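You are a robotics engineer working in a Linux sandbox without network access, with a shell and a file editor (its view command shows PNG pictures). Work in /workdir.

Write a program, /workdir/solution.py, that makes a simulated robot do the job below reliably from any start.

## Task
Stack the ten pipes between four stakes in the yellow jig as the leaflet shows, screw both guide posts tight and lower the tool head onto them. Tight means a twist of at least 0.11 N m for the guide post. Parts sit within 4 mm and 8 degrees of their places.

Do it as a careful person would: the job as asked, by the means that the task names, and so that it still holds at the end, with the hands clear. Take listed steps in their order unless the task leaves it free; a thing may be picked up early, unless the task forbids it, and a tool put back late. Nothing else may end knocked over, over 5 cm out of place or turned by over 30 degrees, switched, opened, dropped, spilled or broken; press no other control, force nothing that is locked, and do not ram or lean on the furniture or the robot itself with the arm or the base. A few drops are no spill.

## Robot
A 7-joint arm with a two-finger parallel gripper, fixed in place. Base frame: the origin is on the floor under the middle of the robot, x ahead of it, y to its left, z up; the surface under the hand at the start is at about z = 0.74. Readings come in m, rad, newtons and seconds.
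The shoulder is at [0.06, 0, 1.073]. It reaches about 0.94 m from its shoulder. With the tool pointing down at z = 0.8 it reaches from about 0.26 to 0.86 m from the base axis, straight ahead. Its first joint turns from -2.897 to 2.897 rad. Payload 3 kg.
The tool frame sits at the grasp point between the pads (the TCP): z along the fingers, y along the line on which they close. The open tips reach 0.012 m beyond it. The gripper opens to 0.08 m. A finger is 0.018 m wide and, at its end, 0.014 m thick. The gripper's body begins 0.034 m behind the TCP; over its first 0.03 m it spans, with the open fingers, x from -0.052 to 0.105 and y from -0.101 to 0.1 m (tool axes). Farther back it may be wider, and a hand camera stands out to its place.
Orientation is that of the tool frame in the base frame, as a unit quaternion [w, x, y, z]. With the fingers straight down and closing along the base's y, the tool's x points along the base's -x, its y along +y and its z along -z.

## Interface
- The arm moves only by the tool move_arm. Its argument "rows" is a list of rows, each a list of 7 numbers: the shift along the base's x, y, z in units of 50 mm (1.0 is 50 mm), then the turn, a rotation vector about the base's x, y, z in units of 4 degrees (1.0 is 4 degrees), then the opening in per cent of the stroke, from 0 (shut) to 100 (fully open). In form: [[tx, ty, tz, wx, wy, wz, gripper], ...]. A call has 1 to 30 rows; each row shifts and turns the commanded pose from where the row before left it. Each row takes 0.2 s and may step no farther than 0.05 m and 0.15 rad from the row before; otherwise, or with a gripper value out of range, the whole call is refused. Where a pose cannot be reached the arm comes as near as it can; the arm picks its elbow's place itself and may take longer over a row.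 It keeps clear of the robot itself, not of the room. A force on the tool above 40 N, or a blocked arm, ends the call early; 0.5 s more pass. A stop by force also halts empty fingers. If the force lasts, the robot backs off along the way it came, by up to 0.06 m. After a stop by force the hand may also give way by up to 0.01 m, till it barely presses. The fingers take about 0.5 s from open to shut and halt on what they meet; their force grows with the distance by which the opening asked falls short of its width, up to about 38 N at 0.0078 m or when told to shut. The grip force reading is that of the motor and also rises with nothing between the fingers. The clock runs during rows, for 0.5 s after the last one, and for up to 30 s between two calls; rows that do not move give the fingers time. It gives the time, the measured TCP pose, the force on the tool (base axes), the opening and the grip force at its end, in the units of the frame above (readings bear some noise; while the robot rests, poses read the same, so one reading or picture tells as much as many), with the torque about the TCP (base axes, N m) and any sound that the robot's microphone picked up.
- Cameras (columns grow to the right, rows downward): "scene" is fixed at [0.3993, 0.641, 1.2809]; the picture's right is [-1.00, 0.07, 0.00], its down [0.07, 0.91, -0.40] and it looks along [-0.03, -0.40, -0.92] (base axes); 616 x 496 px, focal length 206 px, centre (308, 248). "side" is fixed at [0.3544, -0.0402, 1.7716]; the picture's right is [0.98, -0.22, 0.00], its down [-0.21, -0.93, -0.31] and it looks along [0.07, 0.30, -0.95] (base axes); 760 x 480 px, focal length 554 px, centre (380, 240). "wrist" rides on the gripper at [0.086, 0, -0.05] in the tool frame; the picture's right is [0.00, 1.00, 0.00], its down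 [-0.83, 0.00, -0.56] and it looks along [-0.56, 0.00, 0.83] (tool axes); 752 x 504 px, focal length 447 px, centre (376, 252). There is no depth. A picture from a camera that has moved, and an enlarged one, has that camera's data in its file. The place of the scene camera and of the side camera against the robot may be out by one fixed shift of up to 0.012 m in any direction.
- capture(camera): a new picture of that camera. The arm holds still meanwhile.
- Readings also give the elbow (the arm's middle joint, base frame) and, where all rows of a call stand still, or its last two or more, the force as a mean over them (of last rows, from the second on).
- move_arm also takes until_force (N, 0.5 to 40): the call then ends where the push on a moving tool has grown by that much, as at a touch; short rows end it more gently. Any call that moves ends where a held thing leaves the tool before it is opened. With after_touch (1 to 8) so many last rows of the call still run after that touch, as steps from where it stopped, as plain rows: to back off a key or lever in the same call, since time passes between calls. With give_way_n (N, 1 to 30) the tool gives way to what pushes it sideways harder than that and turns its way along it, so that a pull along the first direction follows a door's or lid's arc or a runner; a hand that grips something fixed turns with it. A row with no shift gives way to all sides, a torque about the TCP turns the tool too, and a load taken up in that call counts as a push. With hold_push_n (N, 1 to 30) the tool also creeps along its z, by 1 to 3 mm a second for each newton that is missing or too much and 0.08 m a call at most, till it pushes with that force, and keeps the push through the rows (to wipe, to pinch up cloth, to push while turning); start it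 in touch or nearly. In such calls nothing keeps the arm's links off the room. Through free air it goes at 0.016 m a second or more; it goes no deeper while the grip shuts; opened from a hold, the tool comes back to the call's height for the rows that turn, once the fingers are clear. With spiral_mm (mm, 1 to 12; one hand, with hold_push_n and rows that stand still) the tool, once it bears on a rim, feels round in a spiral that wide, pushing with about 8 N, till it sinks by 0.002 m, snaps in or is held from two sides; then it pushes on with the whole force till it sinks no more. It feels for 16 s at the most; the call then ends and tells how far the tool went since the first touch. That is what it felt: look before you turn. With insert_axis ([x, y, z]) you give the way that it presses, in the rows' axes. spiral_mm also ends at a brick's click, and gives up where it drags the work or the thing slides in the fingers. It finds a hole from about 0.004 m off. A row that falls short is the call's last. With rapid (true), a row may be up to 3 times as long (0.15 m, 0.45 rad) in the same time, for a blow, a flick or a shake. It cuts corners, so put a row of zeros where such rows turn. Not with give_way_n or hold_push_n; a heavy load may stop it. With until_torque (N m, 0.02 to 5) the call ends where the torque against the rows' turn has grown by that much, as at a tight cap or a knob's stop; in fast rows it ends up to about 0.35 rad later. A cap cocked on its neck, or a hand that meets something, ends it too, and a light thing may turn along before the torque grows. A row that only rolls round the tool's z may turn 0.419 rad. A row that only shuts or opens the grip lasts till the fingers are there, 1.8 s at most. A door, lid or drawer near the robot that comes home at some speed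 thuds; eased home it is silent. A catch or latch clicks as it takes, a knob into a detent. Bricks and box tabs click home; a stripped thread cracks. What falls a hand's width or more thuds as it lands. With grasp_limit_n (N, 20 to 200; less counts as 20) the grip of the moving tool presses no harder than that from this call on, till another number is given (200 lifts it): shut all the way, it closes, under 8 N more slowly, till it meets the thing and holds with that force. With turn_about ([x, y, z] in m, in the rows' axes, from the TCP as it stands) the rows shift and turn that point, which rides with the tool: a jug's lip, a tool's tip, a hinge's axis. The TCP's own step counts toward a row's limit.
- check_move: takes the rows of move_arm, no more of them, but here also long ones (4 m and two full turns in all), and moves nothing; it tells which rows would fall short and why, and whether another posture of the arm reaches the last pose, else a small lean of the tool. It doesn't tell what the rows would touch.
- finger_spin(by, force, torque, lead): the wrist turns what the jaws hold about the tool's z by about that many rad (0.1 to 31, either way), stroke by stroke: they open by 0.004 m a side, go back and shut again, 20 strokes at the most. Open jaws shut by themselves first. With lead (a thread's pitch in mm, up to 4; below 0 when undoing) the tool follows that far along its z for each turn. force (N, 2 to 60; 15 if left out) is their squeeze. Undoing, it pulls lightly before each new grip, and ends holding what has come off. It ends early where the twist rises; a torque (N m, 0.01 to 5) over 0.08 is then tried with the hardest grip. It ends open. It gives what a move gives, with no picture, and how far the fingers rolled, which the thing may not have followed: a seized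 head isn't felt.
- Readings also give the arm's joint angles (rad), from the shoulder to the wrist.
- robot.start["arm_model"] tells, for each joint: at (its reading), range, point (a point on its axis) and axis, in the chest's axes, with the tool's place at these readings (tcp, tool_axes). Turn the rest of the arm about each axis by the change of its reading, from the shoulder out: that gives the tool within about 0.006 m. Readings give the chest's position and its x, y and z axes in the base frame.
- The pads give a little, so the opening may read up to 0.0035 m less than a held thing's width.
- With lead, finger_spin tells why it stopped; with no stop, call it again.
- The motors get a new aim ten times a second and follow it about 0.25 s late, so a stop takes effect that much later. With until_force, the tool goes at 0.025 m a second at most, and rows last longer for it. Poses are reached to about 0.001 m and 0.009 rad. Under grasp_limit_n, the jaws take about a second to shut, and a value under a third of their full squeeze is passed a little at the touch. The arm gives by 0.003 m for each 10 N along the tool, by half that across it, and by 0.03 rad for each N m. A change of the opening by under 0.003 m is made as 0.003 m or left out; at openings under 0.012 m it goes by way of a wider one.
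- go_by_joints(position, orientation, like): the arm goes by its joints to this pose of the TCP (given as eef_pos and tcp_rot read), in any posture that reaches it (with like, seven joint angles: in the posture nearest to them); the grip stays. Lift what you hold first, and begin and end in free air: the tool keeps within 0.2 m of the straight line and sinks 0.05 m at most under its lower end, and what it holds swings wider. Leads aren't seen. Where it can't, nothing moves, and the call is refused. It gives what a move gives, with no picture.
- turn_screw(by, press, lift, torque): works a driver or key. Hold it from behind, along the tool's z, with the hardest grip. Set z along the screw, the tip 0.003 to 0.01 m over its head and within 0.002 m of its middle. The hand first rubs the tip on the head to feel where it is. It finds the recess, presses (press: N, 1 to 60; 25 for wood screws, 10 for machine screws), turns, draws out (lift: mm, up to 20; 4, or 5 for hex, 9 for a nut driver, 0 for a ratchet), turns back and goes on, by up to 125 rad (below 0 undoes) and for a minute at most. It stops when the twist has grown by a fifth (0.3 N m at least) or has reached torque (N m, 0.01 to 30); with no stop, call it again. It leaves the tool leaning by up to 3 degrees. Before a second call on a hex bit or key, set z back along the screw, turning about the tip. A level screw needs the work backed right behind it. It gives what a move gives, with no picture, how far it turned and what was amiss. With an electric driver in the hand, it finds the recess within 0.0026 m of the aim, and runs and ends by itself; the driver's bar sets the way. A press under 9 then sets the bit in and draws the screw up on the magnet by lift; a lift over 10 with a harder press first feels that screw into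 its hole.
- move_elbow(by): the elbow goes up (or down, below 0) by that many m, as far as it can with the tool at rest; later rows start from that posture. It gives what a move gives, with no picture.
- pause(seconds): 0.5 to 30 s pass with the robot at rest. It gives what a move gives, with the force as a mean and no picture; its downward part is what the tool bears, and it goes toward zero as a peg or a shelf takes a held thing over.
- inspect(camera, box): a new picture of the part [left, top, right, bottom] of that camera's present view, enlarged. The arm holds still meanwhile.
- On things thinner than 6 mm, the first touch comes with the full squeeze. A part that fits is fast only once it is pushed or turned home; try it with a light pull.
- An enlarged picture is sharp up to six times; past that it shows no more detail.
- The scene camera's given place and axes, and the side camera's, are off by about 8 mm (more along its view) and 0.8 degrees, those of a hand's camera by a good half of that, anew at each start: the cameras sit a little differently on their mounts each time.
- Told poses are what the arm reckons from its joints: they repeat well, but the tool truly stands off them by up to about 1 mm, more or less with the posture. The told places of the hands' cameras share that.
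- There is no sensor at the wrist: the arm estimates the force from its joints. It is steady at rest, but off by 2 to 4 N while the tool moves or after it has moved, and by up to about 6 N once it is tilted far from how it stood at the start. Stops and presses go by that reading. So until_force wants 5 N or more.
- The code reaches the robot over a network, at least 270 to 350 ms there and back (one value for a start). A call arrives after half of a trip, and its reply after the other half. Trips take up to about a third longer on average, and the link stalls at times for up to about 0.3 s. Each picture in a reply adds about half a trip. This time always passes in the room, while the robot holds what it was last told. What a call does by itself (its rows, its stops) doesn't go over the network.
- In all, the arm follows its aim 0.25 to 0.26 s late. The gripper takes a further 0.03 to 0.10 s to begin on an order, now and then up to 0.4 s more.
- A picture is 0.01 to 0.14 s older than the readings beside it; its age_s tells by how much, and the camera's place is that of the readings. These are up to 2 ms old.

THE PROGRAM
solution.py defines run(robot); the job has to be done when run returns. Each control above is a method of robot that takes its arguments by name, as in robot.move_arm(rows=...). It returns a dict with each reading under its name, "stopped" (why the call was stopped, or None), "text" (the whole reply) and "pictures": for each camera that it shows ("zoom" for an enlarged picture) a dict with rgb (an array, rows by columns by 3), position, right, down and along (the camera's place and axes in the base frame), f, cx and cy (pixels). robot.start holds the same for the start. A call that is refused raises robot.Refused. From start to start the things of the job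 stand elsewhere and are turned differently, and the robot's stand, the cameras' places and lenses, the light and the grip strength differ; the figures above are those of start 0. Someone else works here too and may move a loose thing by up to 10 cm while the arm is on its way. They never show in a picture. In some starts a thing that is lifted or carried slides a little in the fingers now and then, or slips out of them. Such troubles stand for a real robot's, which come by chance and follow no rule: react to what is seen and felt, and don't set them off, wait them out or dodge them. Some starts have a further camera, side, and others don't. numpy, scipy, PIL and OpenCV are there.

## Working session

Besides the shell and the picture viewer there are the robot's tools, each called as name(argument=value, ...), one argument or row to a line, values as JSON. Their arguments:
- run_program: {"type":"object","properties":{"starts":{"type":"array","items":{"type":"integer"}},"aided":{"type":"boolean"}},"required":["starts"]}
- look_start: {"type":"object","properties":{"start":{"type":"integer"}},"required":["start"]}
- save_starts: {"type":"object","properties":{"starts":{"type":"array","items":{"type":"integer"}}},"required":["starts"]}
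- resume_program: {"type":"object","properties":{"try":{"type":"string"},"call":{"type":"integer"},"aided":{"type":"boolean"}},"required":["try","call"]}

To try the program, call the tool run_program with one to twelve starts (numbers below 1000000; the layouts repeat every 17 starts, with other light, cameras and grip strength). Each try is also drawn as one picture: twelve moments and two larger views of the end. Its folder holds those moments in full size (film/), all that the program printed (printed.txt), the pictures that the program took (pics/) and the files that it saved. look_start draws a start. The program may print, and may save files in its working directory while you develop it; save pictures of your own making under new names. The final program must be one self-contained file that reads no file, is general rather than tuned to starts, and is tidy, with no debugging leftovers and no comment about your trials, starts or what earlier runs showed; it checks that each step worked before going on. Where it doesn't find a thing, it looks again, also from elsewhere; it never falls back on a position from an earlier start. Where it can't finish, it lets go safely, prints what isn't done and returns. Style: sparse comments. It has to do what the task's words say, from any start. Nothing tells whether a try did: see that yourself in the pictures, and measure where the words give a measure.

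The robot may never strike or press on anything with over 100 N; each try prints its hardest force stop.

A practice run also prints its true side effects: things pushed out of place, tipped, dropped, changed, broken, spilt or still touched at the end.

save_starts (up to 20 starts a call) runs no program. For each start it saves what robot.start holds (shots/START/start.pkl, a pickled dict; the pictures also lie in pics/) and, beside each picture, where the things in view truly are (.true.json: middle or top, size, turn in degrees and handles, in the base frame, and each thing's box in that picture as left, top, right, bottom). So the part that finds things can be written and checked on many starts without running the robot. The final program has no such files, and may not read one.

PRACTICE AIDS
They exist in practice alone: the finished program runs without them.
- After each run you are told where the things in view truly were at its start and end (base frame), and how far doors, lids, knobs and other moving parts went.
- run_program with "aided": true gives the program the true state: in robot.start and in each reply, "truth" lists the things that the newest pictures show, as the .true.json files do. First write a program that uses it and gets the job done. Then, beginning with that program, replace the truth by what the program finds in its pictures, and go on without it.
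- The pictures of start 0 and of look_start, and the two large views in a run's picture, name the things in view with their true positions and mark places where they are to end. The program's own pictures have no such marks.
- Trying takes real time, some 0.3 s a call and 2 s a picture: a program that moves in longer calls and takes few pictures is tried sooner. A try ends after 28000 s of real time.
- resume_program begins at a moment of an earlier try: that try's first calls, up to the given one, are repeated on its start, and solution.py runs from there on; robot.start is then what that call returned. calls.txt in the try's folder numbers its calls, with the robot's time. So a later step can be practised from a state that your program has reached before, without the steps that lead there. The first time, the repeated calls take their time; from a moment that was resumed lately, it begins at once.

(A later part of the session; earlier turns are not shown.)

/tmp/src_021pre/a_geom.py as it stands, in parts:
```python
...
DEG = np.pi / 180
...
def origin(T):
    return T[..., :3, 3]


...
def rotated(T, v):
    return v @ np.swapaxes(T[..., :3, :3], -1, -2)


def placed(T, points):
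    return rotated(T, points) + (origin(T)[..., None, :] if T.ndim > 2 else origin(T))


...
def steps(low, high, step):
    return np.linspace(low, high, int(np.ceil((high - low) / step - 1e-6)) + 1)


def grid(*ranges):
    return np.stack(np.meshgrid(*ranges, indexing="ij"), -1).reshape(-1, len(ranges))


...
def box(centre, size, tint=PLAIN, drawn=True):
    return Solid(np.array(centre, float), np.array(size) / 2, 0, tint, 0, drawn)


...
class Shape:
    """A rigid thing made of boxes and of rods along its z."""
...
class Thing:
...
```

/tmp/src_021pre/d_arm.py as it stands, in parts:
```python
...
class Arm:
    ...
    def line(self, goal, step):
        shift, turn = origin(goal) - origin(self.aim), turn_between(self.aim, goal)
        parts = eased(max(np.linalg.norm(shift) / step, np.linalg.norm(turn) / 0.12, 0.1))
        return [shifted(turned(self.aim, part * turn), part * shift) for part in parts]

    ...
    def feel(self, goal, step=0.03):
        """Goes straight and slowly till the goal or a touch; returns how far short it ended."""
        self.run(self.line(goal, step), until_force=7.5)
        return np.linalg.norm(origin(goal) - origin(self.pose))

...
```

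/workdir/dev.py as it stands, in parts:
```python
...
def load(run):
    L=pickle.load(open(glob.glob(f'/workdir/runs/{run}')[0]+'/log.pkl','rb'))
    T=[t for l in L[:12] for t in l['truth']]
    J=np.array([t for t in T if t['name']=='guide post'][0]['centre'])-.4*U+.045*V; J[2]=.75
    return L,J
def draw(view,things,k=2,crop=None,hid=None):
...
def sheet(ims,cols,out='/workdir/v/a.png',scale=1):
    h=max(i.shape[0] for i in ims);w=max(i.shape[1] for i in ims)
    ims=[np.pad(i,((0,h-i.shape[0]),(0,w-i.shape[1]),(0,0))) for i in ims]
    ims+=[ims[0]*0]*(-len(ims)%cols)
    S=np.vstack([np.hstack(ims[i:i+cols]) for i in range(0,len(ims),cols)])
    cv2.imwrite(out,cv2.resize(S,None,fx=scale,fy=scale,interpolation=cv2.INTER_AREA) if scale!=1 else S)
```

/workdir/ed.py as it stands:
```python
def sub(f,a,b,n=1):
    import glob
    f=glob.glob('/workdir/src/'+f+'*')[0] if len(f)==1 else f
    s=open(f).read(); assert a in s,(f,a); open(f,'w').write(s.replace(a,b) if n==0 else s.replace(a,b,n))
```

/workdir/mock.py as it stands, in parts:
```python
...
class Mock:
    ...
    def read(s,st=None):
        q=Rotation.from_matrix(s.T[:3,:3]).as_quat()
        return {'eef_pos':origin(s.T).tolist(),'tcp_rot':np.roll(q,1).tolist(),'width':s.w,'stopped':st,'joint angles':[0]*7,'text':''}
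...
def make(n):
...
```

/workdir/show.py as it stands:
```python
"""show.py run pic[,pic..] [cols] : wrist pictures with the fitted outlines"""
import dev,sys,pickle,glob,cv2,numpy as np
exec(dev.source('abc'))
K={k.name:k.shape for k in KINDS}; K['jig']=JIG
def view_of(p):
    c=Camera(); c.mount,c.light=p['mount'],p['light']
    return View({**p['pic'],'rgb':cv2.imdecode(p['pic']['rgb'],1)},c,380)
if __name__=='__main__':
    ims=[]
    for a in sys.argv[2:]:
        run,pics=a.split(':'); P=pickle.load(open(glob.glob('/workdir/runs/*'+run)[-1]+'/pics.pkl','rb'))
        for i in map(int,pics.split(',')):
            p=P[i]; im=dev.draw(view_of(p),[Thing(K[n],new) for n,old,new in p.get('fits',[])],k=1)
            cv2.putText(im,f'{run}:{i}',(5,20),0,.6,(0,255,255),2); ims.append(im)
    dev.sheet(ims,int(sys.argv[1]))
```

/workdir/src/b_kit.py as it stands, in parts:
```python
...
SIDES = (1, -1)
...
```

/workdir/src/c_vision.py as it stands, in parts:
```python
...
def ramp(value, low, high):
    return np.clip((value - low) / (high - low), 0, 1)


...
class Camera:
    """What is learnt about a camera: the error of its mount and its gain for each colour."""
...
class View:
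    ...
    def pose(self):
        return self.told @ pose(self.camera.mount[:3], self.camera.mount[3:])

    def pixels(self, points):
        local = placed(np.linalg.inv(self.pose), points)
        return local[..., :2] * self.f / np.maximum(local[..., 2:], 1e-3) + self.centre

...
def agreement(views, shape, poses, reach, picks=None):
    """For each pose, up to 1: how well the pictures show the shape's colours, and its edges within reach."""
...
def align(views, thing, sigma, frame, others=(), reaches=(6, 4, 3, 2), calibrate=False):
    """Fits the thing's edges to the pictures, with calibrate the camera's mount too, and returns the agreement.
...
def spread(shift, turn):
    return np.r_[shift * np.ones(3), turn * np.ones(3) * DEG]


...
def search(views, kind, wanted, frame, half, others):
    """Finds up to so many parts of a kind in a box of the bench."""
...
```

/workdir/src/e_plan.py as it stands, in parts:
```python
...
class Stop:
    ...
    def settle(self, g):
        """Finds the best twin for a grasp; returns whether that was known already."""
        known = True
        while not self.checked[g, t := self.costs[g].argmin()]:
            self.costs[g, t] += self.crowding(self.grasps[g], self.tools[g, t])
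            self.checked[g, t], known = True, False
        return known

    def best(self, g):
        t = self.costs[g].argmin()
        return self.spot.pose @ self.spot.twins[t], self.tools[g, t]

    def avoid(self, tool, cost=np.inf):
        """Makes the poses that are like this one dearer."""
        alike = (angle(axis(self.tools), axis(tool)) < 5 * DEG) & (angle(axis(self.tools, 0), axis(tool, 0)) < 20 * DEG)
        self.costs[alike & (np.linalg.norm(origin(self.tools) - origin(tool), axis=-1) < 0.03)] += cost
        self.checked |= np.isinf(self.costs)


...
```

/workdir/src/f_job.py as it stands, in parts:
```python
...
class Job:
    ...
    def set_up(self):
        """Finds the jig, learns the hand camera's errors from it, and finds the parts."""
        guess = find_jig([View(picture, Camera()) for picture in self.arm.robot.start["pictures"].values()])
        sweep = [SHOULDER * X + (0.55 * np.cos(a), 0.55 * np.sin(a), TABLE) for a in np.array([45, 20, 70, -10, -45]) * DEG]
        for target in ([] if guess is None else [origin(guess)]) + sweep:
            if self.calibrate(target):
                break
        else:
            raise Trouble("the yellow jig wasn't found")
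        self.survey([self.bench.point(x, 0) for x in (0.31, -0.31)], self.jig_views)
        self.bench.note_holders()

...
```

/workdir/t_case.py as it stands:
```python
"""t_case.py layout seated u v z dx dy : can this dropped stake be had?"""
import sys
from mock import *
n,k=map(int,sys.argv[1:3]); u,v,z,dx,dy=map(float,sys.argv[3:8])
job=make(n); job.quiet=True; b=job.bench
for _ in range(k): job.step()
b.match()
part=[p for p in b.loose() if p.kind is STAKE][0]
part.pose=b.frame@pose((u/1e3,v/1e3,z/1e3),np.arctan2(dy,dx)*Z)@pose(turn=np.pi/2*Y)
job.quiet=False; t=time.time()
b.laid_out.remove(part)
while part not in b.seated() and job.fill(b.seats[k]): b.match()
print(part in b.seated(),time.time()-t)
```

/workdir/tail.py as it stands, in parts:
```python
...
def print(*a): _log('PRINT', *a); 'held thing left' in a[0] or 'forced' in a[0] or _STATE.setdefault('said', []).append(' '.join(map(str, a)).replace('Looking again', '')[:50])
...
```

```bash
cd /workdir && ls shots | head -40; ls shots/0 shots/0/pics; cat shots/0/pics/*side*.true.json | head -c 1500; echo; cat dev.py mock.py
```

```text
0
1
10
11
12
13
14
15
16
2
3
4
5
6
7
8
9
shots/0:
pics
start.pkl

shots/0/pics:
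000_scene.json
000_scene.png
000_scene.true.json
000_side.json
000_side.png
000_side.true.json
000_wrist.json
000_wrist.png
000_wrist.true.json
{"time_s": 0.0, "things": [{"name": "short pipe", "centre": [0.204, 0.414, 0.771], "size": [0.034, 0.14, 0.034], "yaw": 45.0, "tilt": 0, "foot_top_z": [0.755, 0.788], "box": [216, 172, 285, 222]}, {"name": "short pipe", "centre": [0.574, 0.044, 0.771], "size": [0.034, 0.14, 0.034], "yaw": 45.0, "tilt": 0, "foot_top_z": [0.755, 0.788], "box": [449, 313, 527, 371]}, {"name": "short pipe", "centre": [0.247, 0.462, 0.771], "size": [0.034, 0.14, 0.034], "yaw": 45.0, "tilt": 0, "foot_top_z": [0.755, 0.788], "box": [234, 146, 302, 195]}, {"name": "short pipe", "centre": [0.616, 0.093, 0.771], "size": [0.034, 0.14, 0.034], "yaw": 45.0, "tilt": 0, "foot_top_z": [0.755, 0.788], "box": [464, 282, 541, 338]}, {"name": "short pipe", "centre": [0.289, 0.51, 0.771], "size": [0.034, 0.14, 0.034], "yaw": 45.0, "tilt": 0, "foot_top_z": [0.755, 0.788], "box": [252, 121, 319, 169]}, {"name": "short pipe", "centre": [0.662, 0.137, 0.771], "size": [0.034, 0.14, 0.034], "yaw": 45.0, "tilt": 0, "foot_top_z": [0.755, 0.788], "box": [481, 254, 558, 309]}, {"name": "short pipe", "centre": [0.337, 0.553, 0.771], "size": [0.034, 0.14, 0.034], "yaw": 45.0, "tilt": 0, "foot_top_z": [0.755, 0.788], "box": [272, 98, 338, 145]}, {"name": "short pipe", "centre": [0.705, 0.185, 0.771], "size": [0.034, 0.14, 0.034], "yaw": 45.0, "tilt": 0, "foot_top_z": [0.755, 0.788], "box": [496, 226, 571, 279]}, {"name": "short pipe", "centre": [0.379, 0.601, 0.771], "size": [0.034, 0.14, 0.034], "yaw": 45.0, "tilt": 0, "foot
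import pickle,glob,sys,time,numpy as np,cv2
np.set_printoptions(precision=4,suppress=True,linewidth=170)
def source(parts=None):
    return '\n\n'.join(open(f).read() for f in sorted(glob.glob('/workdir/src/*.py')) if parts is None or f.split('/')[-1][0] in parts)
U=np.array([1,-1,0])/2**.5; V=np.array([1,1,0])/2**.5
def load(run):
    L=pickle.load(open(glob.glob(f'/workdir/runs/{run}')[0]+'/log.pkl','rb'))
    T=[t for l in L[:12] for t in l['truth']]
    J=np.array([t for t in T if t['name']=='guide post'][0]['centre'])-.4*U+.045*V; J[2]=.75
    return L,J
def draw(view,things,k=2,crop=None,hid=None):
    im=cv2.resize(np.ascontiguousarray(view.rgb[...,::-1]),None,fx=k,fy=k,interpolation=cv2.INTER_CUBIC)
    for t in things:
        P,_,w,_,_=t.shape.outline(t.pose,view.pose[:3,3]); P=P[w>0]
        if hid and len(P): P=P[~hid(P,view.pose[:3,3],things)]
        for p in view.pixels(P):
            if abs(p).max()<3000: cv2.circle(im,tuple(np.round(((p+.5)*k-.5)*16).astype(int).tolist()),14,(0,255,0),-1,cv2.LINE_AA,4)
    if crop: im=im[int(crop[1]*k):int(crop[3]*k),int(crop[0]*k):int(crop[2]*k)]
    return im
def sheet(ims,cols,out='/workdir/v/a.png',scale=1):
    h=max(i.shape[0] for i in ims);w=max(i.shape[1] for i in ims)
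    ims=[np.pad(i,((0,h-i.shape[0]),(0,w-i.shape[1]),(0,0))) for i in ims]
    ims+=[ims[0]*0]*(-len(ims)%cols)
    S=np.vstack([np.hstack(ims[i:i+cols]) for i in range(0,len(ims),cols)])
    cv2.imwrite(out,cv2.resize(S,None,fx=scale,fy=scale,interpolation=cv2.INTER_AREA) if scale!=1 else S)
from dev import *
import warnings
exec(source())
class Refused(Exception): pass
class Mock:
    Refused=Refused
    def __init__(s):
        s.T=pose((.293,.4576,1.1))@DOWN; s.w=.08; s.start=s.read(); s.n=0; s.job=None; s.trace=[]
    def read(s,st=None):
        q=Rotation.from_matrix(s.T[:3,:3]).as_quat()
        return {'eef_pos':origin(s.T).tolist(),'tcp_rot':np.roll(q,1).tolist(),'width':s.w,'stopped':st,'joint angles':[0]*7,'text':''}
    def check_move(s,rows):
        assert len(rows)<=30; return {'text':'every row is in reach'}
    def move_arm(s,rows,**k):
        assert 1<=len(rows)<=30,len(rows)
        for r in rows:
            r=np.array(r); assert np.linalg.norm(r[:3])<=1 and np.linalg.norm(r[3:6])*4*DEG<=.15,r
            s.T=shifted(turned(s.T,r[3:6]*4*DEG),r[:3]*.05); s.w=r[6]*.0008 or s.held; s.n+=1; s.trace.append(s.T)
        return s.read()
    def finger_spin(s,**k): return s.read('the twist at the wrist rose to the torque asked for')
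def desc(T):
    q=polar(T); return 'tilt %2.0f yaw %4.0f span %.3f'%(np.hypot(q[3],q[4])/DEG,q[5]/DEG+45,np.linalg.norm(wrist_of(T)[0]))
class MJob(Job):
    quiet=False
    def confirm(s,part,sigma): pass
    def sight_along(s,seat,pipe): s.travel(seat.hand_above(-0.1*Z+0.03*X)); pipe.pose=seat.rest; s.sighted.add(pipe)
    def survey(s,*a):
        if getattr(s,'nudged',None): s.bench.parts.append(s.nudged); s.nudged=None
        s.bench.match()
    def nudge(s,part): s.cur=part; return super().nudge(part)
    def push(s,start,end,force):
        s.arm.robot.held=0; super().push(start,end,force); p=s.nudged=s.cur; d=origin(end)-origin(start); p.pose=shifted(p.pose,d*(1-.004/np.linalg.norm(d))); s.hops.append(('__',0))
        Fi=np.linalg.inv(s.bench.frame)
        if not s.quiet: print('nudge',(placed(Fi,origin(start))*1000).round(),desc(start),(rotated(Fi,d)*1000).round(),'t%.1f'%(time.time()-s.t0))
    def aim_at(s,spot,goal): return goal@np.linalg.inv(s.in_hand)
    def lower(s,spot,goal):
        s.travel(shifted(goal @ np.linalg.inv(s.in_hand), (spot.depth + 0.018) * Z)); s.arm.move(s.aim_at(spot,goal)); return True
    def carry(s,part,hold):
        s.arm.robot.held=hold.grasp.width; Fi=np.linalg.inv(s.bench.frame); n=s.arm.robot.n; t=time.time()-s.t0
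        super().carry(part,hold); s.t0=time.time()
        s.hops.append((part.kind.name,hold.spot in s.bench.seats))
        if not s.quiet: print(part.kind.name[:5],(placed(Fi,origin(hold.start))*1000).round(),desc(hold.start@hold.grasp.pose),'->',(placed(Fi,origin(hold.goal))*1000).round(),desc(hold.goal@hold.grasp.pose),'g',(origin(hold.grasp.pose)*1000).round(),'rows',s.arm.robot.n-n,'zmax %.2f'%max(T[2,3] for T in s.arm.robot.trace[n+8:]),'t%.1f'%t)
def make(n):
    import json
    T=[t for c in('scene','side','wrist') for f in glob.glob(f'/workdir/shots/{n}/pics/*{c}.true.json') for t in (lambda d:d['things'] if isinstance(d,dict) else d)(json.load(open(f)))]
    J=np.array([t for t in T if t['name']=='guide post'][0]['centre'])-.4*U+.045*V; J[2]=.75
    r=Mock(); job=MJob(r); b=job.bench=Bench(Thing(JIG,pose(J,-45*DEG*Z))); job.t0=time.time(); job.hops=[]
    for u in(-.2624,.2624):
        for k in range(-2,3): b.parts.append(Thing(PIPE.shape,b.frame@pose((u,k*.064,.0315),np.pi/2*Y),PIPE))
    for v in(-.0825,-.0275,.0275,.0825): b.parts.append(Thing(STAKE.shape,pose(b.point(-.4,v,.0435)),STAKE))
    for v in(-.045,.045): b.parts.append(Thing(POST.shape,pose(b.point(.4,v,.1425)),POST))
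    h=[t for t in T if 'head' in t['name']][0]
    b.parts.append(Thing(HEAD.shape,pose([*h['centre'][:2],.805],(h['yaw']+90)*DEG*Z),HEAD))
    b.note_holders(); job.set_up=lambda:0; return job
if __name__=='__main__':
    for n in sys.argv[1:]:
        job=make(n); print('layout',n,origin(job.bench.frame)); job.quiet=len(sys.argv)>3
        try: job.work()
        except Trouble as e: print('TROUBLE',e)
        print(len(job.hops),job.arm.robot.n*.2)
```

```bash
cd /workdir && cat > t_leaf.py <<'E'
from mock import *
ims=[]
for n in range(17):
    job=make(n); b=job.bench
    s=pickle.load(open(f'shots/{n}/start.pkl','rb'))
    cam='side' if 'side' in s['pictures'] else 'scene'
    v=View(s['pictures'][cam],Camera())
    # rectify on the leaflet's plane
    L=b.frame@pose((0,0.163,0),-30*DEG*X)
    xs=np.arange(-.6,.6,.0025); zs=np.arange(.35,-.1,-.0025)
    P=np.array([[ (x,0,z) for x in xs] for z in zs])
    px=v.pixels(placed(L,P.reshape(-1,3))).reshape(len(zs),len(xs),2).astype(np.float32)
    im=cv2.remap(np.ascontiguousarray(v.rgb[...,::-1]),px,None,cv2.INTER_LINEAR)
    for x in np.arange(-.5,.51,.1): cv2.line(im,(int((x+.6)/.0025),165),(int((x+.6)/.0025),180),(0,0,255),1)
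    cv2.putText(im,f'{n} {cam}',(5,15),0,.5,(0,255,255),1); ims.append(im)
sheet(ims,3)
E
python t_leaf.py
```

```text
(no output)
```

View /workdir/v/a.png

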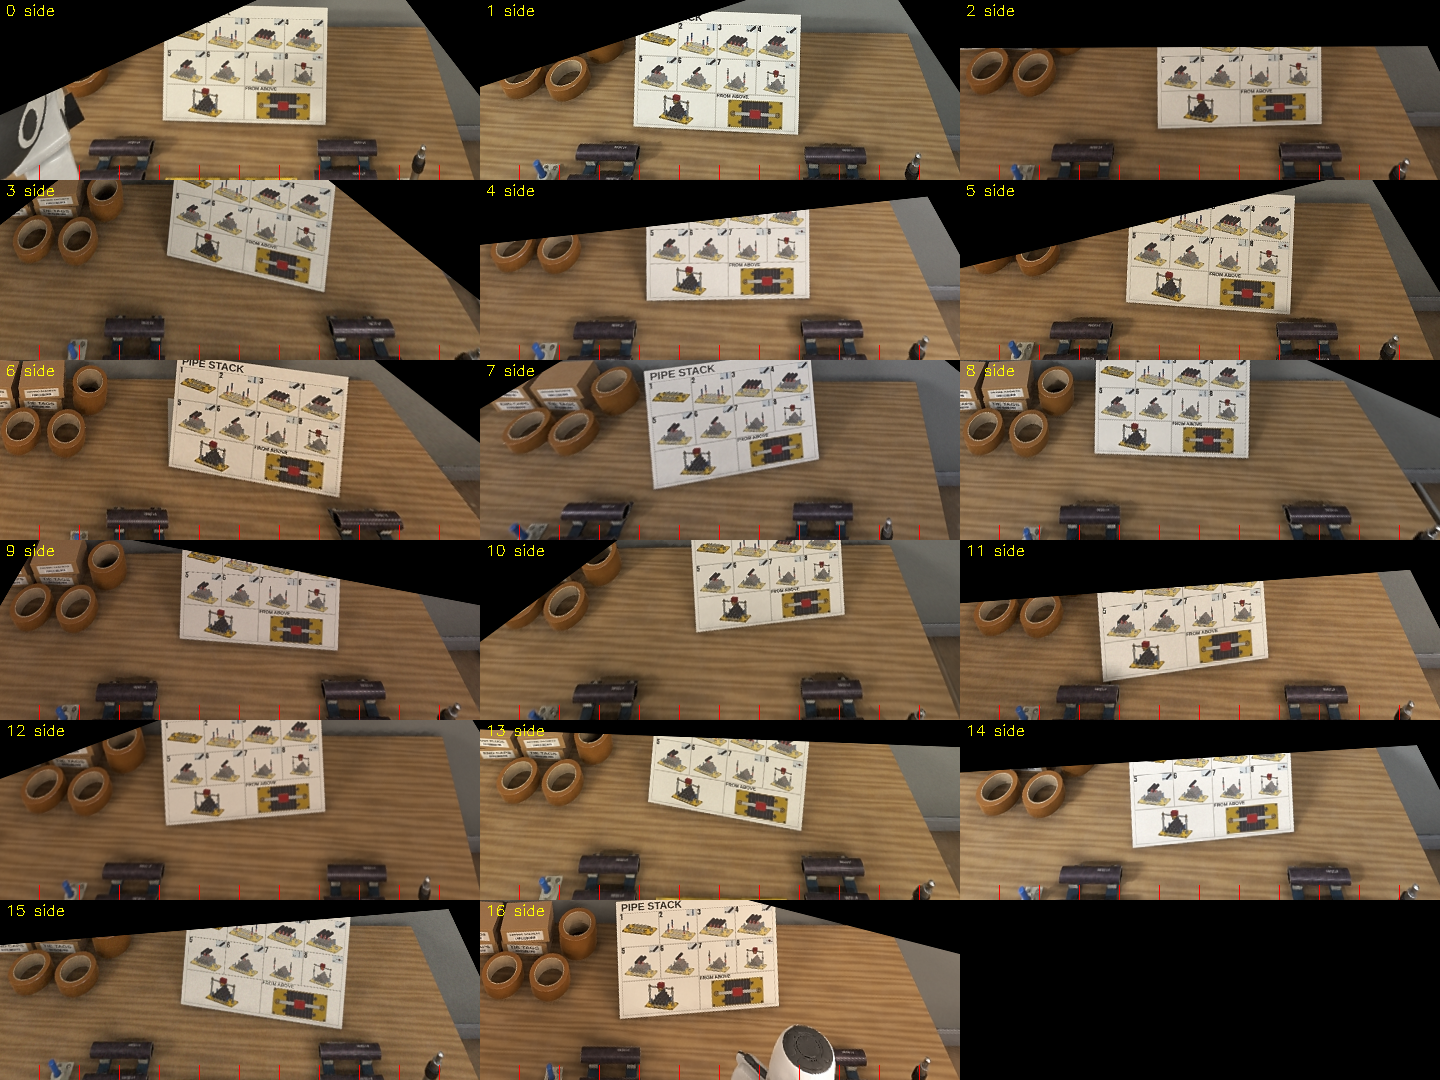

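```bash
cd /workdir && rm -rf /tmp/src_026pre && cp -r src /tmp/src_026pre && cat > /tmp/e1.py <<'E'
from ed import sub
sub('b','''             *(box((0, side * 0.045, 0.013), (0.14, 0.02, 0.026), drawn=False) for side in SIDES)], 0.008)''',
'''             *(box((0, side * 0.045, 0.013), (0.14, 0.02, 0.026), drawn=False) for side in SIDES),
             *(box(at, (0.012, 0.02, 0.0316), drawn=False) for at in grid((0, 0.0387, -0.0387), (0.045, -0.045), [0.0158]))],
            0.008)''')
sub('b','grid((0.007, 0.0088), (0, 0.004','grid((0.007, 0.0088, 0.0105), (0, 0.004')
sub('b','LEAFLET = Shape([box(0 * Z, (0.8, 0.1, 0.32))], 1)','LEAFLET = Shape([box(0.03 * X, (0.68, 0.1, 0.32))], 1)')
sub('f','stops[0].avoid(tool, 2)','stops[0].avoid(tool, 4)')
sub('d','def feel(self, goal, step=0.03):','def feel(self, goal, step=0.01):')
sub('e','''        for side, turn, length in grid(SIDES, (0, 35, -35), (0.025, 0.05)):''','''        for side, length in grid(SIDES, (0.025, 0.05, 0.08)):''')
sub('e','''shift = length * rotated(pose(turn=turn * DEG * Z), inward)''','''shift = length * inward''')
E
PYTHONPATH=/workdir python /tmp/e1.py; cat par.sh; grep -n "10009" -r runs/025_start10009/printed.txt | head -2; grep -E "PUSH|PLAN|search|DROP|PRINT" runs/025_start10009/log.txt | tail -40 | cut -c1-220
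```

```text
export OMP_NUM_THREADS=1 OPENBLAS_NUM_THREADS=1
(python $1 201 202 203 204 205 206 > /tmp/a.txt 2>&1 & python $1 207 208 209 210 211 212 > /tmp/b.txt 2>&1; wait); cat /tmp/a.txt /tmp/b.txt | grep -v ^load
1534.2 PLAN stake 1 9048 t 2.4 none
1534.2 PLAN pipe 1 0 t 0.0 [-499. -109.   21.] tilt 7 yaw 134 span 0.645 -> [39. -4. 82.] tilt 0 yaw 0 span 0.532 g [-4.5  0.  -4. ]
1586.5 PLAN stake 1 0 t 1.3 none
1586.5 PLAN stake 1 52 t 2.0 none
1586.5 PLAN stake 1 8052 t 2.3 none
1586.5 PLAN pipe 1 0 t 0.0 [265. -63.  34.] tilt 7 yaw 113 span 0.504 -> [-12.  -4.  87.] tilt 0 yaw -4 span 0.533 g [-4.5  0.  -4. ]
1627.7 PLAN stake 1 0 t 1.6 none
1627.7 PLAN stake 1 53 t 2.6 none
1627.7 PLAN stake 1 7053 t 2.6 none
1627.7 PLAN pipe 1 0 t 0.1 [265.   0.  34.] tilt 7 yaw 110 span 0.562 -> [-51.  -4.  87.] tilt 0 yaw -8 span 0.537 g [-4.5  0.  -4. ]
1671.3 PLAN stake 1 0 t 1.6 none
1671.3 PLAN stake 1 55 t 2.4 none
1671.3 PLAN stake 1 6055 t 2.7 none
1671.3 PLAN pipe 1 0 t 0.0 [262.  64.  34.] tilt 7 yaw 108 span 0.620 -> [ 19.  -4. 110.] tilt 0 yaw -1 span 0.530 g [-4.5  0.  -4. ]
1714.0 PLAN stake 1 0 t 1.6 none
1714.0 PLAN stake 1 57 t 2.7 none
1714.0 PLAN stake 1 5057 t 2.8 none
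1714.0 PLAN pipe 1 0 t 0.0 none
1714.0 PLAN pipe 1 23 t 0.7 [-501.   29.   23.] tilt 21 yaw 139 span 0.706 -> [-499. -173.   24.] tilt 21 yaw 129 span 0.569 g [-7.  0. 58.]
1779.2 PLAN stake 1 0 t 1.6 none
1779.2 PLAN stake 1 55 t 2.5 none
1779.2 PLAN stake 1 5055 t 2.6 none
1779.2 PLAN pipe 1 0 t 0.0 [-495. -111.   21.] tilt 0 yaw 134 span 0.657 -> [-31.  -4. 115.] tilt 0 yaw -6 span 0.533 g [-4.5  0.  -4. ]
1836.1 PLAN stake 1 0 t 1.6 none
1836.1 PLAN stake 1 59 t 2.8 none
1836.1 PLAN stake 1 4059 t 2.8 none
1836.1 PLAN pipe 1 0 t 0.1 [263. 127.  34.] tilt 22 yaw -73 span 0.641 -> [ -0.  -4. 137.] tilt 0 yaw -3 span 0.531 g [-4.5  0.  -4. ]
1879.4 PLAN stake 1 0 t 1.5 none
1879.4 PLAN stake 1 61 t 2.6 none
1879.4 PLAN stake 1 3061 t 2.8 none
1905.0 search stake 1 of 1 views 3 pic 142 t 0.6 [0.67] [-334.  109.    6.] [-0.23, -0.97, -0.0]
1905.0 PLAN stake 1 0 t 1.7 none
1905.0 PLAN stake 1 61 t 2.7 none
1905.0 PLAN stake 1 3061 t 2.8 none
1926.5 search stake 1 of 1 views 3 pic 145 t 0.6 [0.65] [-334.  109.    6.] [-0.22, -0.97, 0.0]
1926.5 PLAN stake 1 0 t 1.7 none
1926.5 PLAN stake 1 61 t 2.8 none
1926.5 PLAN stake 1 3061 t 2.9 none
1926.5 PRINT Stopping: no stake can be brought to its place.
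1944.2 PRINT Not done: place 1 x stake, place 1 x tool head, place 2 x guide post, tighten 2 x guide post
```

```bash
cd /workdir && grep -E "PUSH|search stake|DROP|PRINT" runs/025_start10009/log.txt | head -40 | cut -c1-200; python show.py 2 025_start10009:142,145
```

```text
  63.9 search stake 4 of 4 views 10 pic 10 t 2.1 [0.61, 0.59, 0.63, 0.46]
  96.2 DROP stake 0.59 [-150.   32.  171.] tilt 0 yaw 36 span 0.593
 101.0 PRINT Looking again: forced.
 121.0 search stake 1 of 1 views 3 pic 14 t 0.5 [0.46] [-213.   27.   11.] [-1.0, 0.03, 0.06]
 248.6 DROP stake 0.02 [-400.  -29.  100.] tilt 0 yaw 9 span 0.648
 253.5 PRINT Looking again: forced.
 278.0 search stake 1 of 1 views 3 pic 26 t 0.6 [0.61] [-341.  -43.    6.] [0.45, 0.89, 0.0]
 611.6 DROP stake 0.19 [-398.   27.  171.] tilt 6 yaw 41 span 0.676
 616.4 PRINT Looking again: forced.
 633.4 search stake 1 of 1 views 3 pic 53 t 0.7 [0.69] [-351.   12.    6.] [0.63, -0.77, -0.0]
 863.9 PRINT Looking again: the stake isn't between the fingers.
 888.2 search stake 1 of 1 views 3 pic 72 t 0.5 [0.66] [-262.  -55.    6.] [0.0, 1.0, 0.0]
 996.5 DROP stake 0.35 [-366.   77.  172.] tilt 18 yaw 17 span 0.659
1001.3 PRINT Looking again: forced.
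1019.1 search stake 1 of 1 views 3 pic 82 t 0.6 [0.64] [-330.   51.    6.] [0.12, 0.99, -0.0]
1019.1 PUSH [-341.   -6.   19.] tilt 20 yaw 52 span 0.661 [-11.8  22.    0. ]
1075.3 search stake 1 of 1 views 3 pic 85 t 0.6 [0.66] [-333.   64.    6.] [-0.2, -0.98, -0.0]
1075.3 PUSH [-345.    8.   14.] tilt 0 yaw 2 span 0.656 [-9.9 23.   0. ]
1122.5 search stake 1 of 1 views 3 pic 88 t 0.6 [0.68] [-333.   78.    6.] [-0.22, -0.97, -0.0]
1122.5 PUSH [-344.   18.   17.] tilt 20 yaw 182 span 0.609 [-18.9  46.3   0. ]
1182.9 search stake 1 of 1 views 3 pic 91 t 0.6 [0.63] [-333.   93.    6.] [0.2, 0.98, 0.0]
1182.9 PUSH [-342.   35.   19.] tilt 20 yaw 48 span 0.622 [-9.9 23.   0. ]
1228.3 search stake 1 of 1 views 3 pic 94 t 0.6 [0.57] [-333.  108.    6.] [-0.23, -0.97, -0.0]
1905.0 search stake 1 of 1 views 3 pic 142 t 0.6 [0.67] [-334.  109.    6.] [-0.23, -0.97, -0.0]
1926.5 search stake 1 of 1 views 3 pic 145 t 0.6 [0.65] [-334.  109.    6.] [-0.22, -0.97, 0.0]
1926.5 PRINT Stopping: no stake can be brought to its place.
1944.2 PRINT Not done: place 1 x stake, place 1 x tool head, place 2 x guide post, tighten 2 x guide post
```

View /workdir/v/a.png

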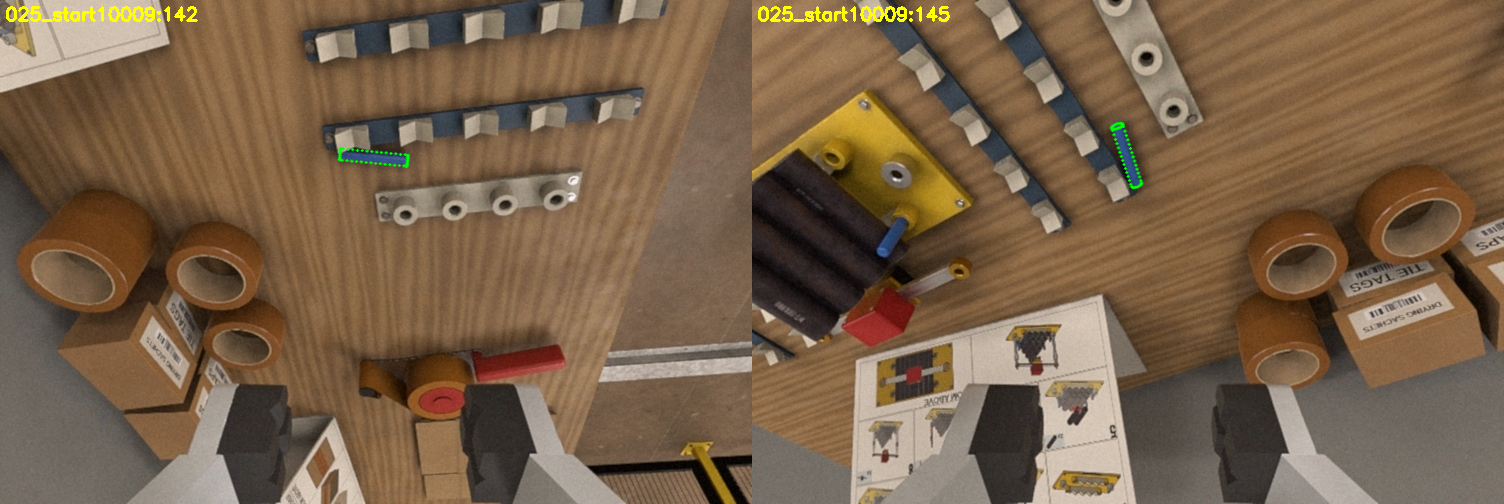

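```bash
cd /workdir && export OMP_NUM_THREADS=1 OPENBLAS_NUM_THREADS=1; grep -E "search stake" runs/025_start10005/log.txt | tail -1| cut -c1-200; grep -E "search stake" runs/025_start10004/log.txt | tail -1| cut -c1-200
(python t_case.py $((10009%17)) 3 -334 109 6 -0.22 -0.97; python t_case.py $((10009%17)) 3 -330 51 6 0.12 0.99) > /tmp/a.txt 2>&1 &
python t_cover.py stake 0 20 > /tmp/b.txt 2>&1; wait; cat /tmp/a.txt /tmp/b.txt | cut -c1-200
```

```text
 799.5 search stake 1 of 1 views 3 pic 63 t 0.6 [0.68] [-173.  122.    6.] [-0.76, -0.65, 0.0]
 848.1 search stake 1 of 1 views 3 pic 72 t 0.7 [0.46] [-618.   15.    6.] [0.47, -0.88, -0.0]
False 8.002626419067383
pipe [-262.   64.   31.] tilt  0 yaw   67 span 0.663 -> [-430. -155.   17.] tilt  7 yaw   46 span 0.560 g [-4.  0. -4.] rows 64 zmax 0.88 t9.2
pipe [-262.    0.   31.] tilt  7 yaw   65 span 0.628 -> [ 480. -115.   17.] tilt  7 yaw   42 span 0.580 g [-4.  0. -4.] rows 88 zmax 1.00 t12.7
pipe [-262.  128.   31.] tilt 29 yaw -104 span 0.633 -> [-465.   85.   17.] tilt 21 yaw  141 span 0.679 g [-10.   0.  58.] rows 142 zmax 0.98 t15.1
stake [-330.   51.    6.] tilt  0 yaw   54 span 0.689 -> [-500.  -35.    6.] tilt  7 yaw   47 span 0.702 g [-10.  -7.   0.] rows 69 zmax 0.88 t6.7
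stake [-500.  -35.    6.] tilt 35 yaw  137 span 0.642 -> [-83. -45.  49.] tilt 55 yaw  -42 span 0.447 g [-10.   0.  20.] rows 121 zmax 0.94 t1.0
True 45.33271527290344
0 L 14 2 [-316. -101.   12.] [99. 10.  0.] ok tT 11s
1 L 8 2 [  42. -167.   15.] [ 92. -31. -24.] ok oT 36s
2 L 14 1 [-110.   50.   18.] [38. 92.  0.] ok tT 14s
3 L 13 0 [-414.    7.   21.] [-93.  12. -34.] ok TtT 10s
4 L 12 3 [-180.  117.   10.] [87. 49. -7.] ok ittT 41s
5 L 11 3 [-521. -148.   16.] [-81.  53. -24.] ok T 1s
6 L 7 2 [-281.   46.   10.] [ 71.  69. -12.] ok iiitT 115s
7 L 16 2 [-299.   91.   12.] [100.   3.   0.] ok TtT 37s
8 L 12 1 [-257.  -82.   10.] [-98.  13. -12.] ok iitT 37s
9 L 7 3 [-62. 101.  12.] [ 63. -76.  17.] FAIL  14s
10 L 13 3 [-356.   83.    6.] [59. 81.  0.] ok iitT 30s
11 L 2 0 [-187.   39.   18.] [ 95.  17. -24.] ok tT 19s
12 L 10 1 [-253.  -67.    6.] [-48. -88.   0.] ok iitT 28s
13 L 15 3 [-516.  212.    9.] [-75. -65.  -7.] FAIL  3s
14 L 2 3 [-257.   57.    6.] [ 64. -77.   0.] ok iiittT 51s
15 L 15 2 [-187.  -68.   17.] [-19. -97. -17.] ok iT 35s
16 L 9 2 [-116. -105.    6.] [ 71. -71.   0.] ok tT 6s
17 L 12 3 [-348.  -23.   11.] [-90.  44.  -3.] ok tT 4s
18 L 15 1 [ 37. 108.   6.] [99. 16.  0.] ok tT 7s
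19 L 10 1 [-163.  -38.   14.] [ 85. -49.  17.] ok tT 8s
```

```bash
cd /workdir && python show.py 3 023_start331:0,1,2,3,4,6 023_start335:0,2,4 && python -c "
import cv2;i=cv2.imread('v/a.png');cv2.imwrite('v/a.png',cv2.resize(i,None,fx=.65,fy=.65,interpolation=cv2.INTER_AREA))"
```

```text
(no output)
```

View /workdir/v/a.png

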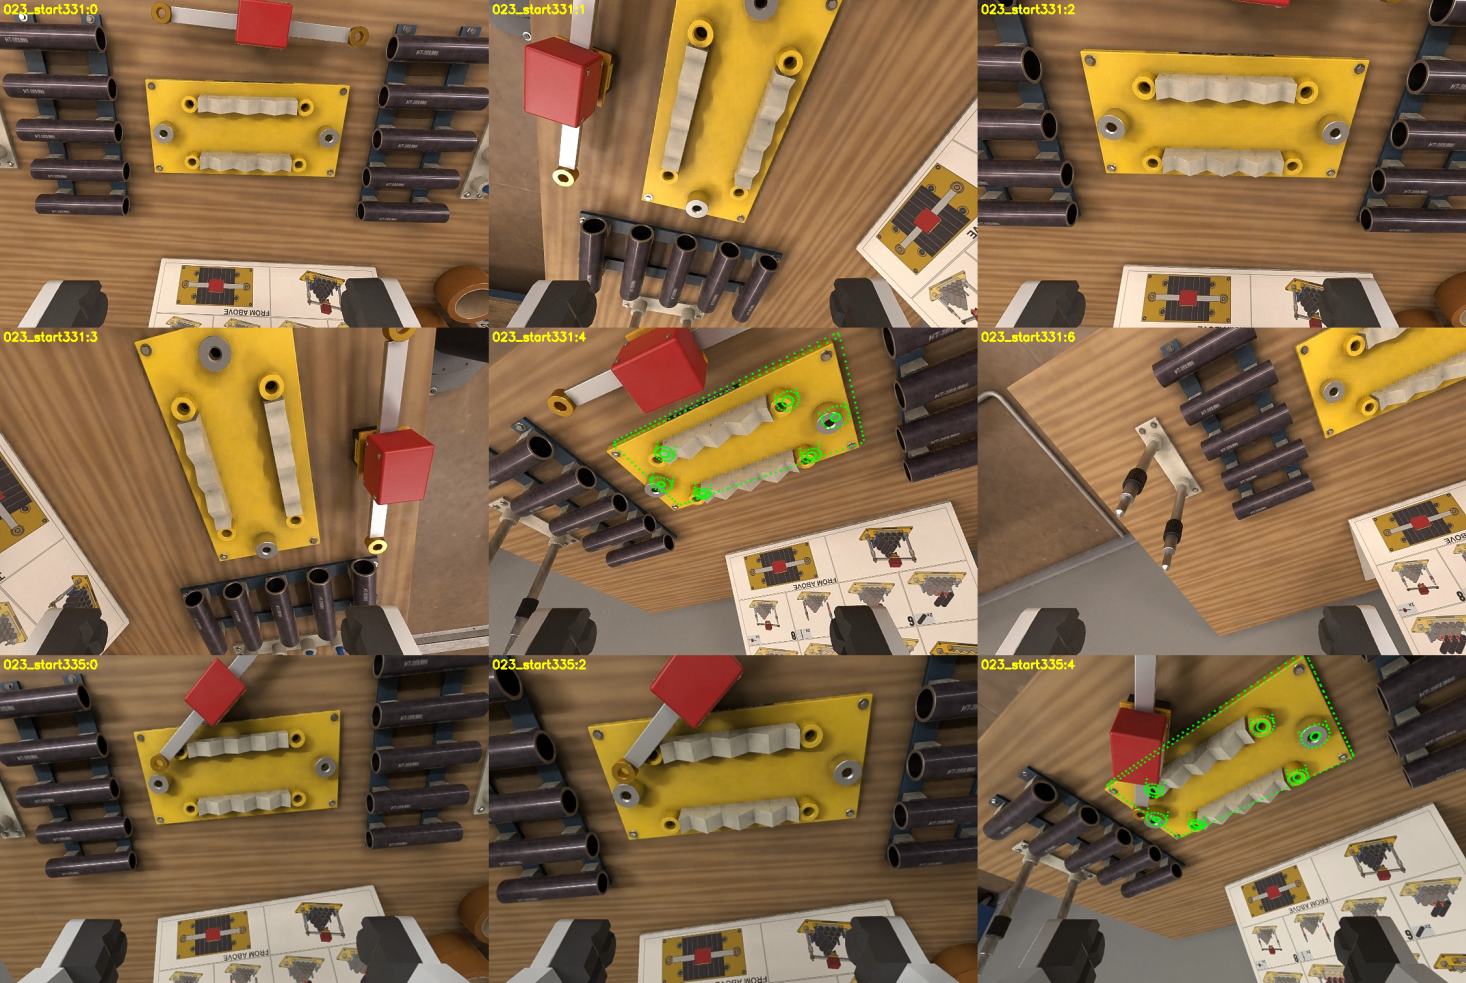

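```bash
cd /workdir && cat > t_leaf2.py <<'E'
from show import *
import re
ims=[]
W,H,LEAN=.408,.28,30
for run in sys.argv[1:]:
    d=glob.glob('/workdir/runs/*start'+run)[-1]
    P=pickle.load(open(d+'/pics.pkl','rb')); o=eval(re.search(r'FRAME (.*)',open(d+'/log.txt').read())[1])
    for p in P[:11]: p['mount'],p['light']=P[10]['mount'],P[10]['light']
    views=[view_of(p) for p in P[1:11]]
    frame=pose(o,-45*DEG*Z)
    CARD=Shape([box((0,0,H/2),(W,.001,H))],.02)
    t=time.time()
    g=(frame@pose(grid(steps(-.2,.2,.0125),steps(.15,.33,.0125),[0])[:,None],np.outer(steps(-15,15,3),DEG*Z))).reshape(-1,4,4)
    lean=pose(turn=-LEAN*DEG*X)
    for v in views:
        rgb=cv2.GaussianBlur(v.rgb.astype(np.float32),(0,0),.7)/v.camera.light
        r,gg,b=np.moveaxis(rgb+.03,-1,0)
        v.tints=np.dstack([v.tints,(255*ramp(b,.55,.75)).astype(np.uint8)])
    CARD=Shape([box((0,0,H/2),(W,.001,H),6)],.02)
    s=agreement(views,CARD,g@lean,.01); best=g[s.argmax()]
    th=Thing(CARD,best@lean)
    settle(views,th,spread(np.array([.008,.008,.003]),np.array([3,0,2])),best,.01)
    sc=align(views,th,spread(.003,np.array([2,0,1])),best)
    L=np.linalg.inv(frame)@th.pose
    print(run,int(run)%17,'%.2f %.2f'%(s.max(),sc),(origin(L)*1e3).round(),'yaw %.1f lean %.1f'%(np.arctan2(L[1,0],L[0,0])/DEG,np.arccos(L[2,2])/DEG),'t%.1f'%(time.time()-t),flush=True)
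    ims.append(dev.draw(views[3],[th],k=1))
dev.sheet(ims,3,scale=.6)
E
python t_leaf2.py 331 332 333 334 335 336 337 338 339
```

```text
Traceback (most recent call last):
  File "/workdir/t_leaf2.py", line 12, in <module>
    t=time.time()
      ^^^^
NameError: name 'time' is not defined. Did you forget to import 'time'?
```

View /workdir/v/a.png

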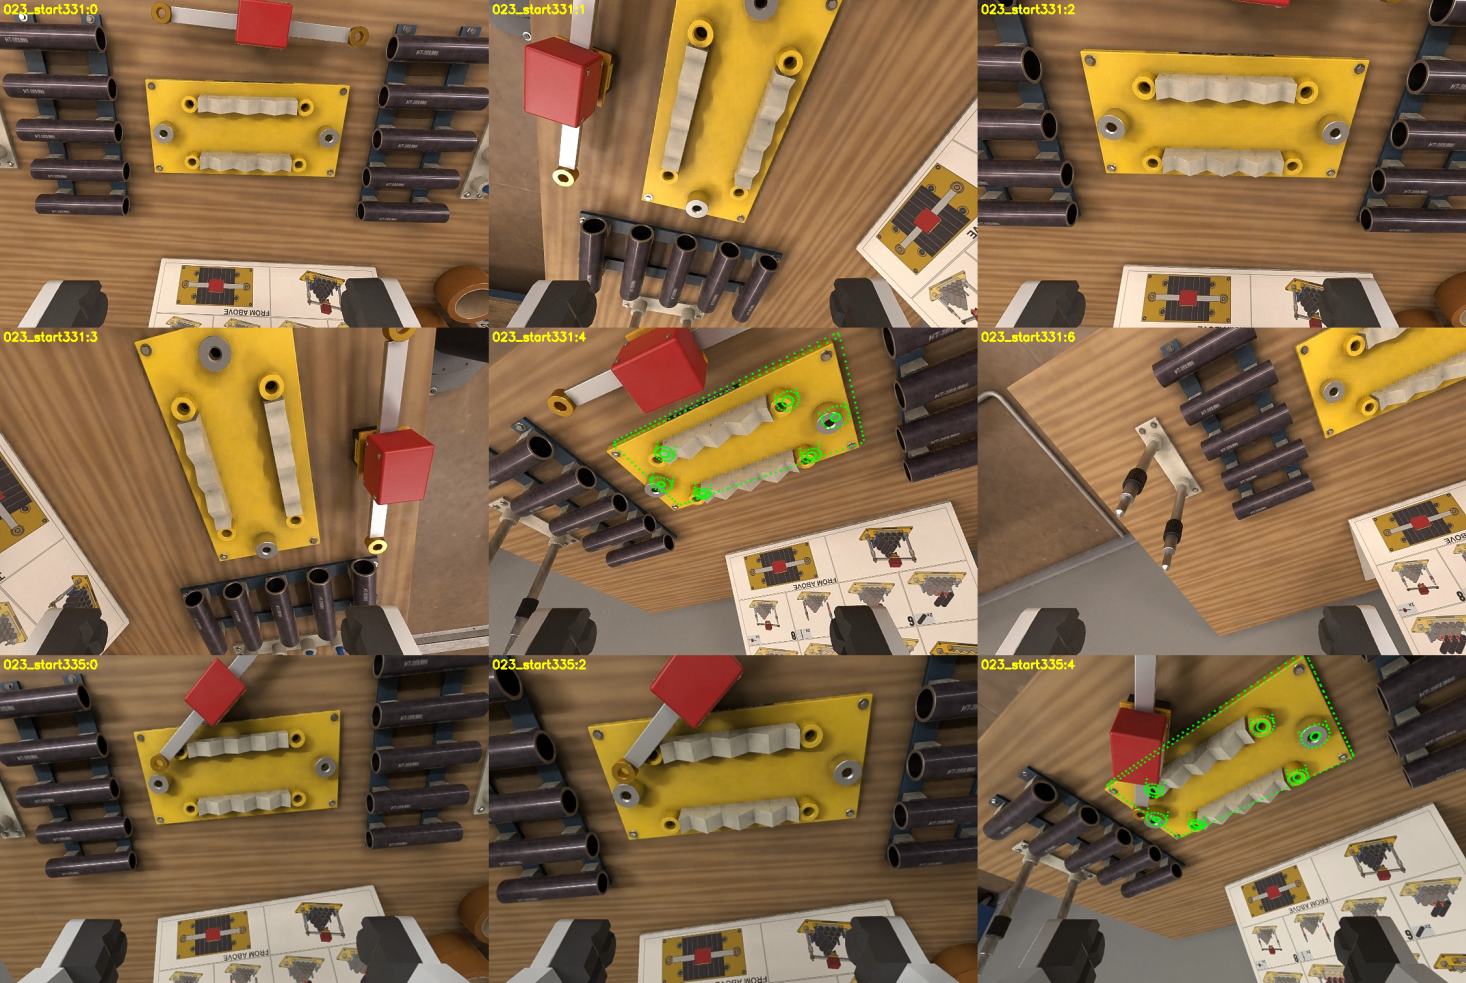

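```bash
cd /workdir && sed -i 's/^import re$/import re,time/' t_leaf2.py && python t_leaf2.py 331 332 333 334 335 336 337 338 339
```

```text
331 8 0.51 0.61 [-50. 270.   3.] yaw -1.4 lean 32.6 t1.1
332 9 0.55 0.66 [ 63. 234.   4.] yaw -4.0 lean 33.1 t0.9
333 10 0.67 0.71 [138. 281.  -0.] yaw 4.7 lean 38.0 t1.0
334 11 0.65 0.60 [-32. 192.   2.] yaw 7.5 lean 39.6 t1.0
335 12 0.61 0.67 [-18. 259.   6.] yaw 4.9 lean 34.2 t1.0
336 13 0.59 0.72 [ 15. 244.   5.] yaw -9.1 lean 32.0 t1.0
337 14 0.55 0.69 [ 25. 215.   4.] yaw 5.1 lean 28.9 t1.0
338 15 0.54 0.68 [ 62. 217.   6.] yaw -8.1 lean 31.7 t1.0
339 16 0.60 0.65 [-48. 240.   5.] yaw 4.9 lean 33.1 t1.0
```

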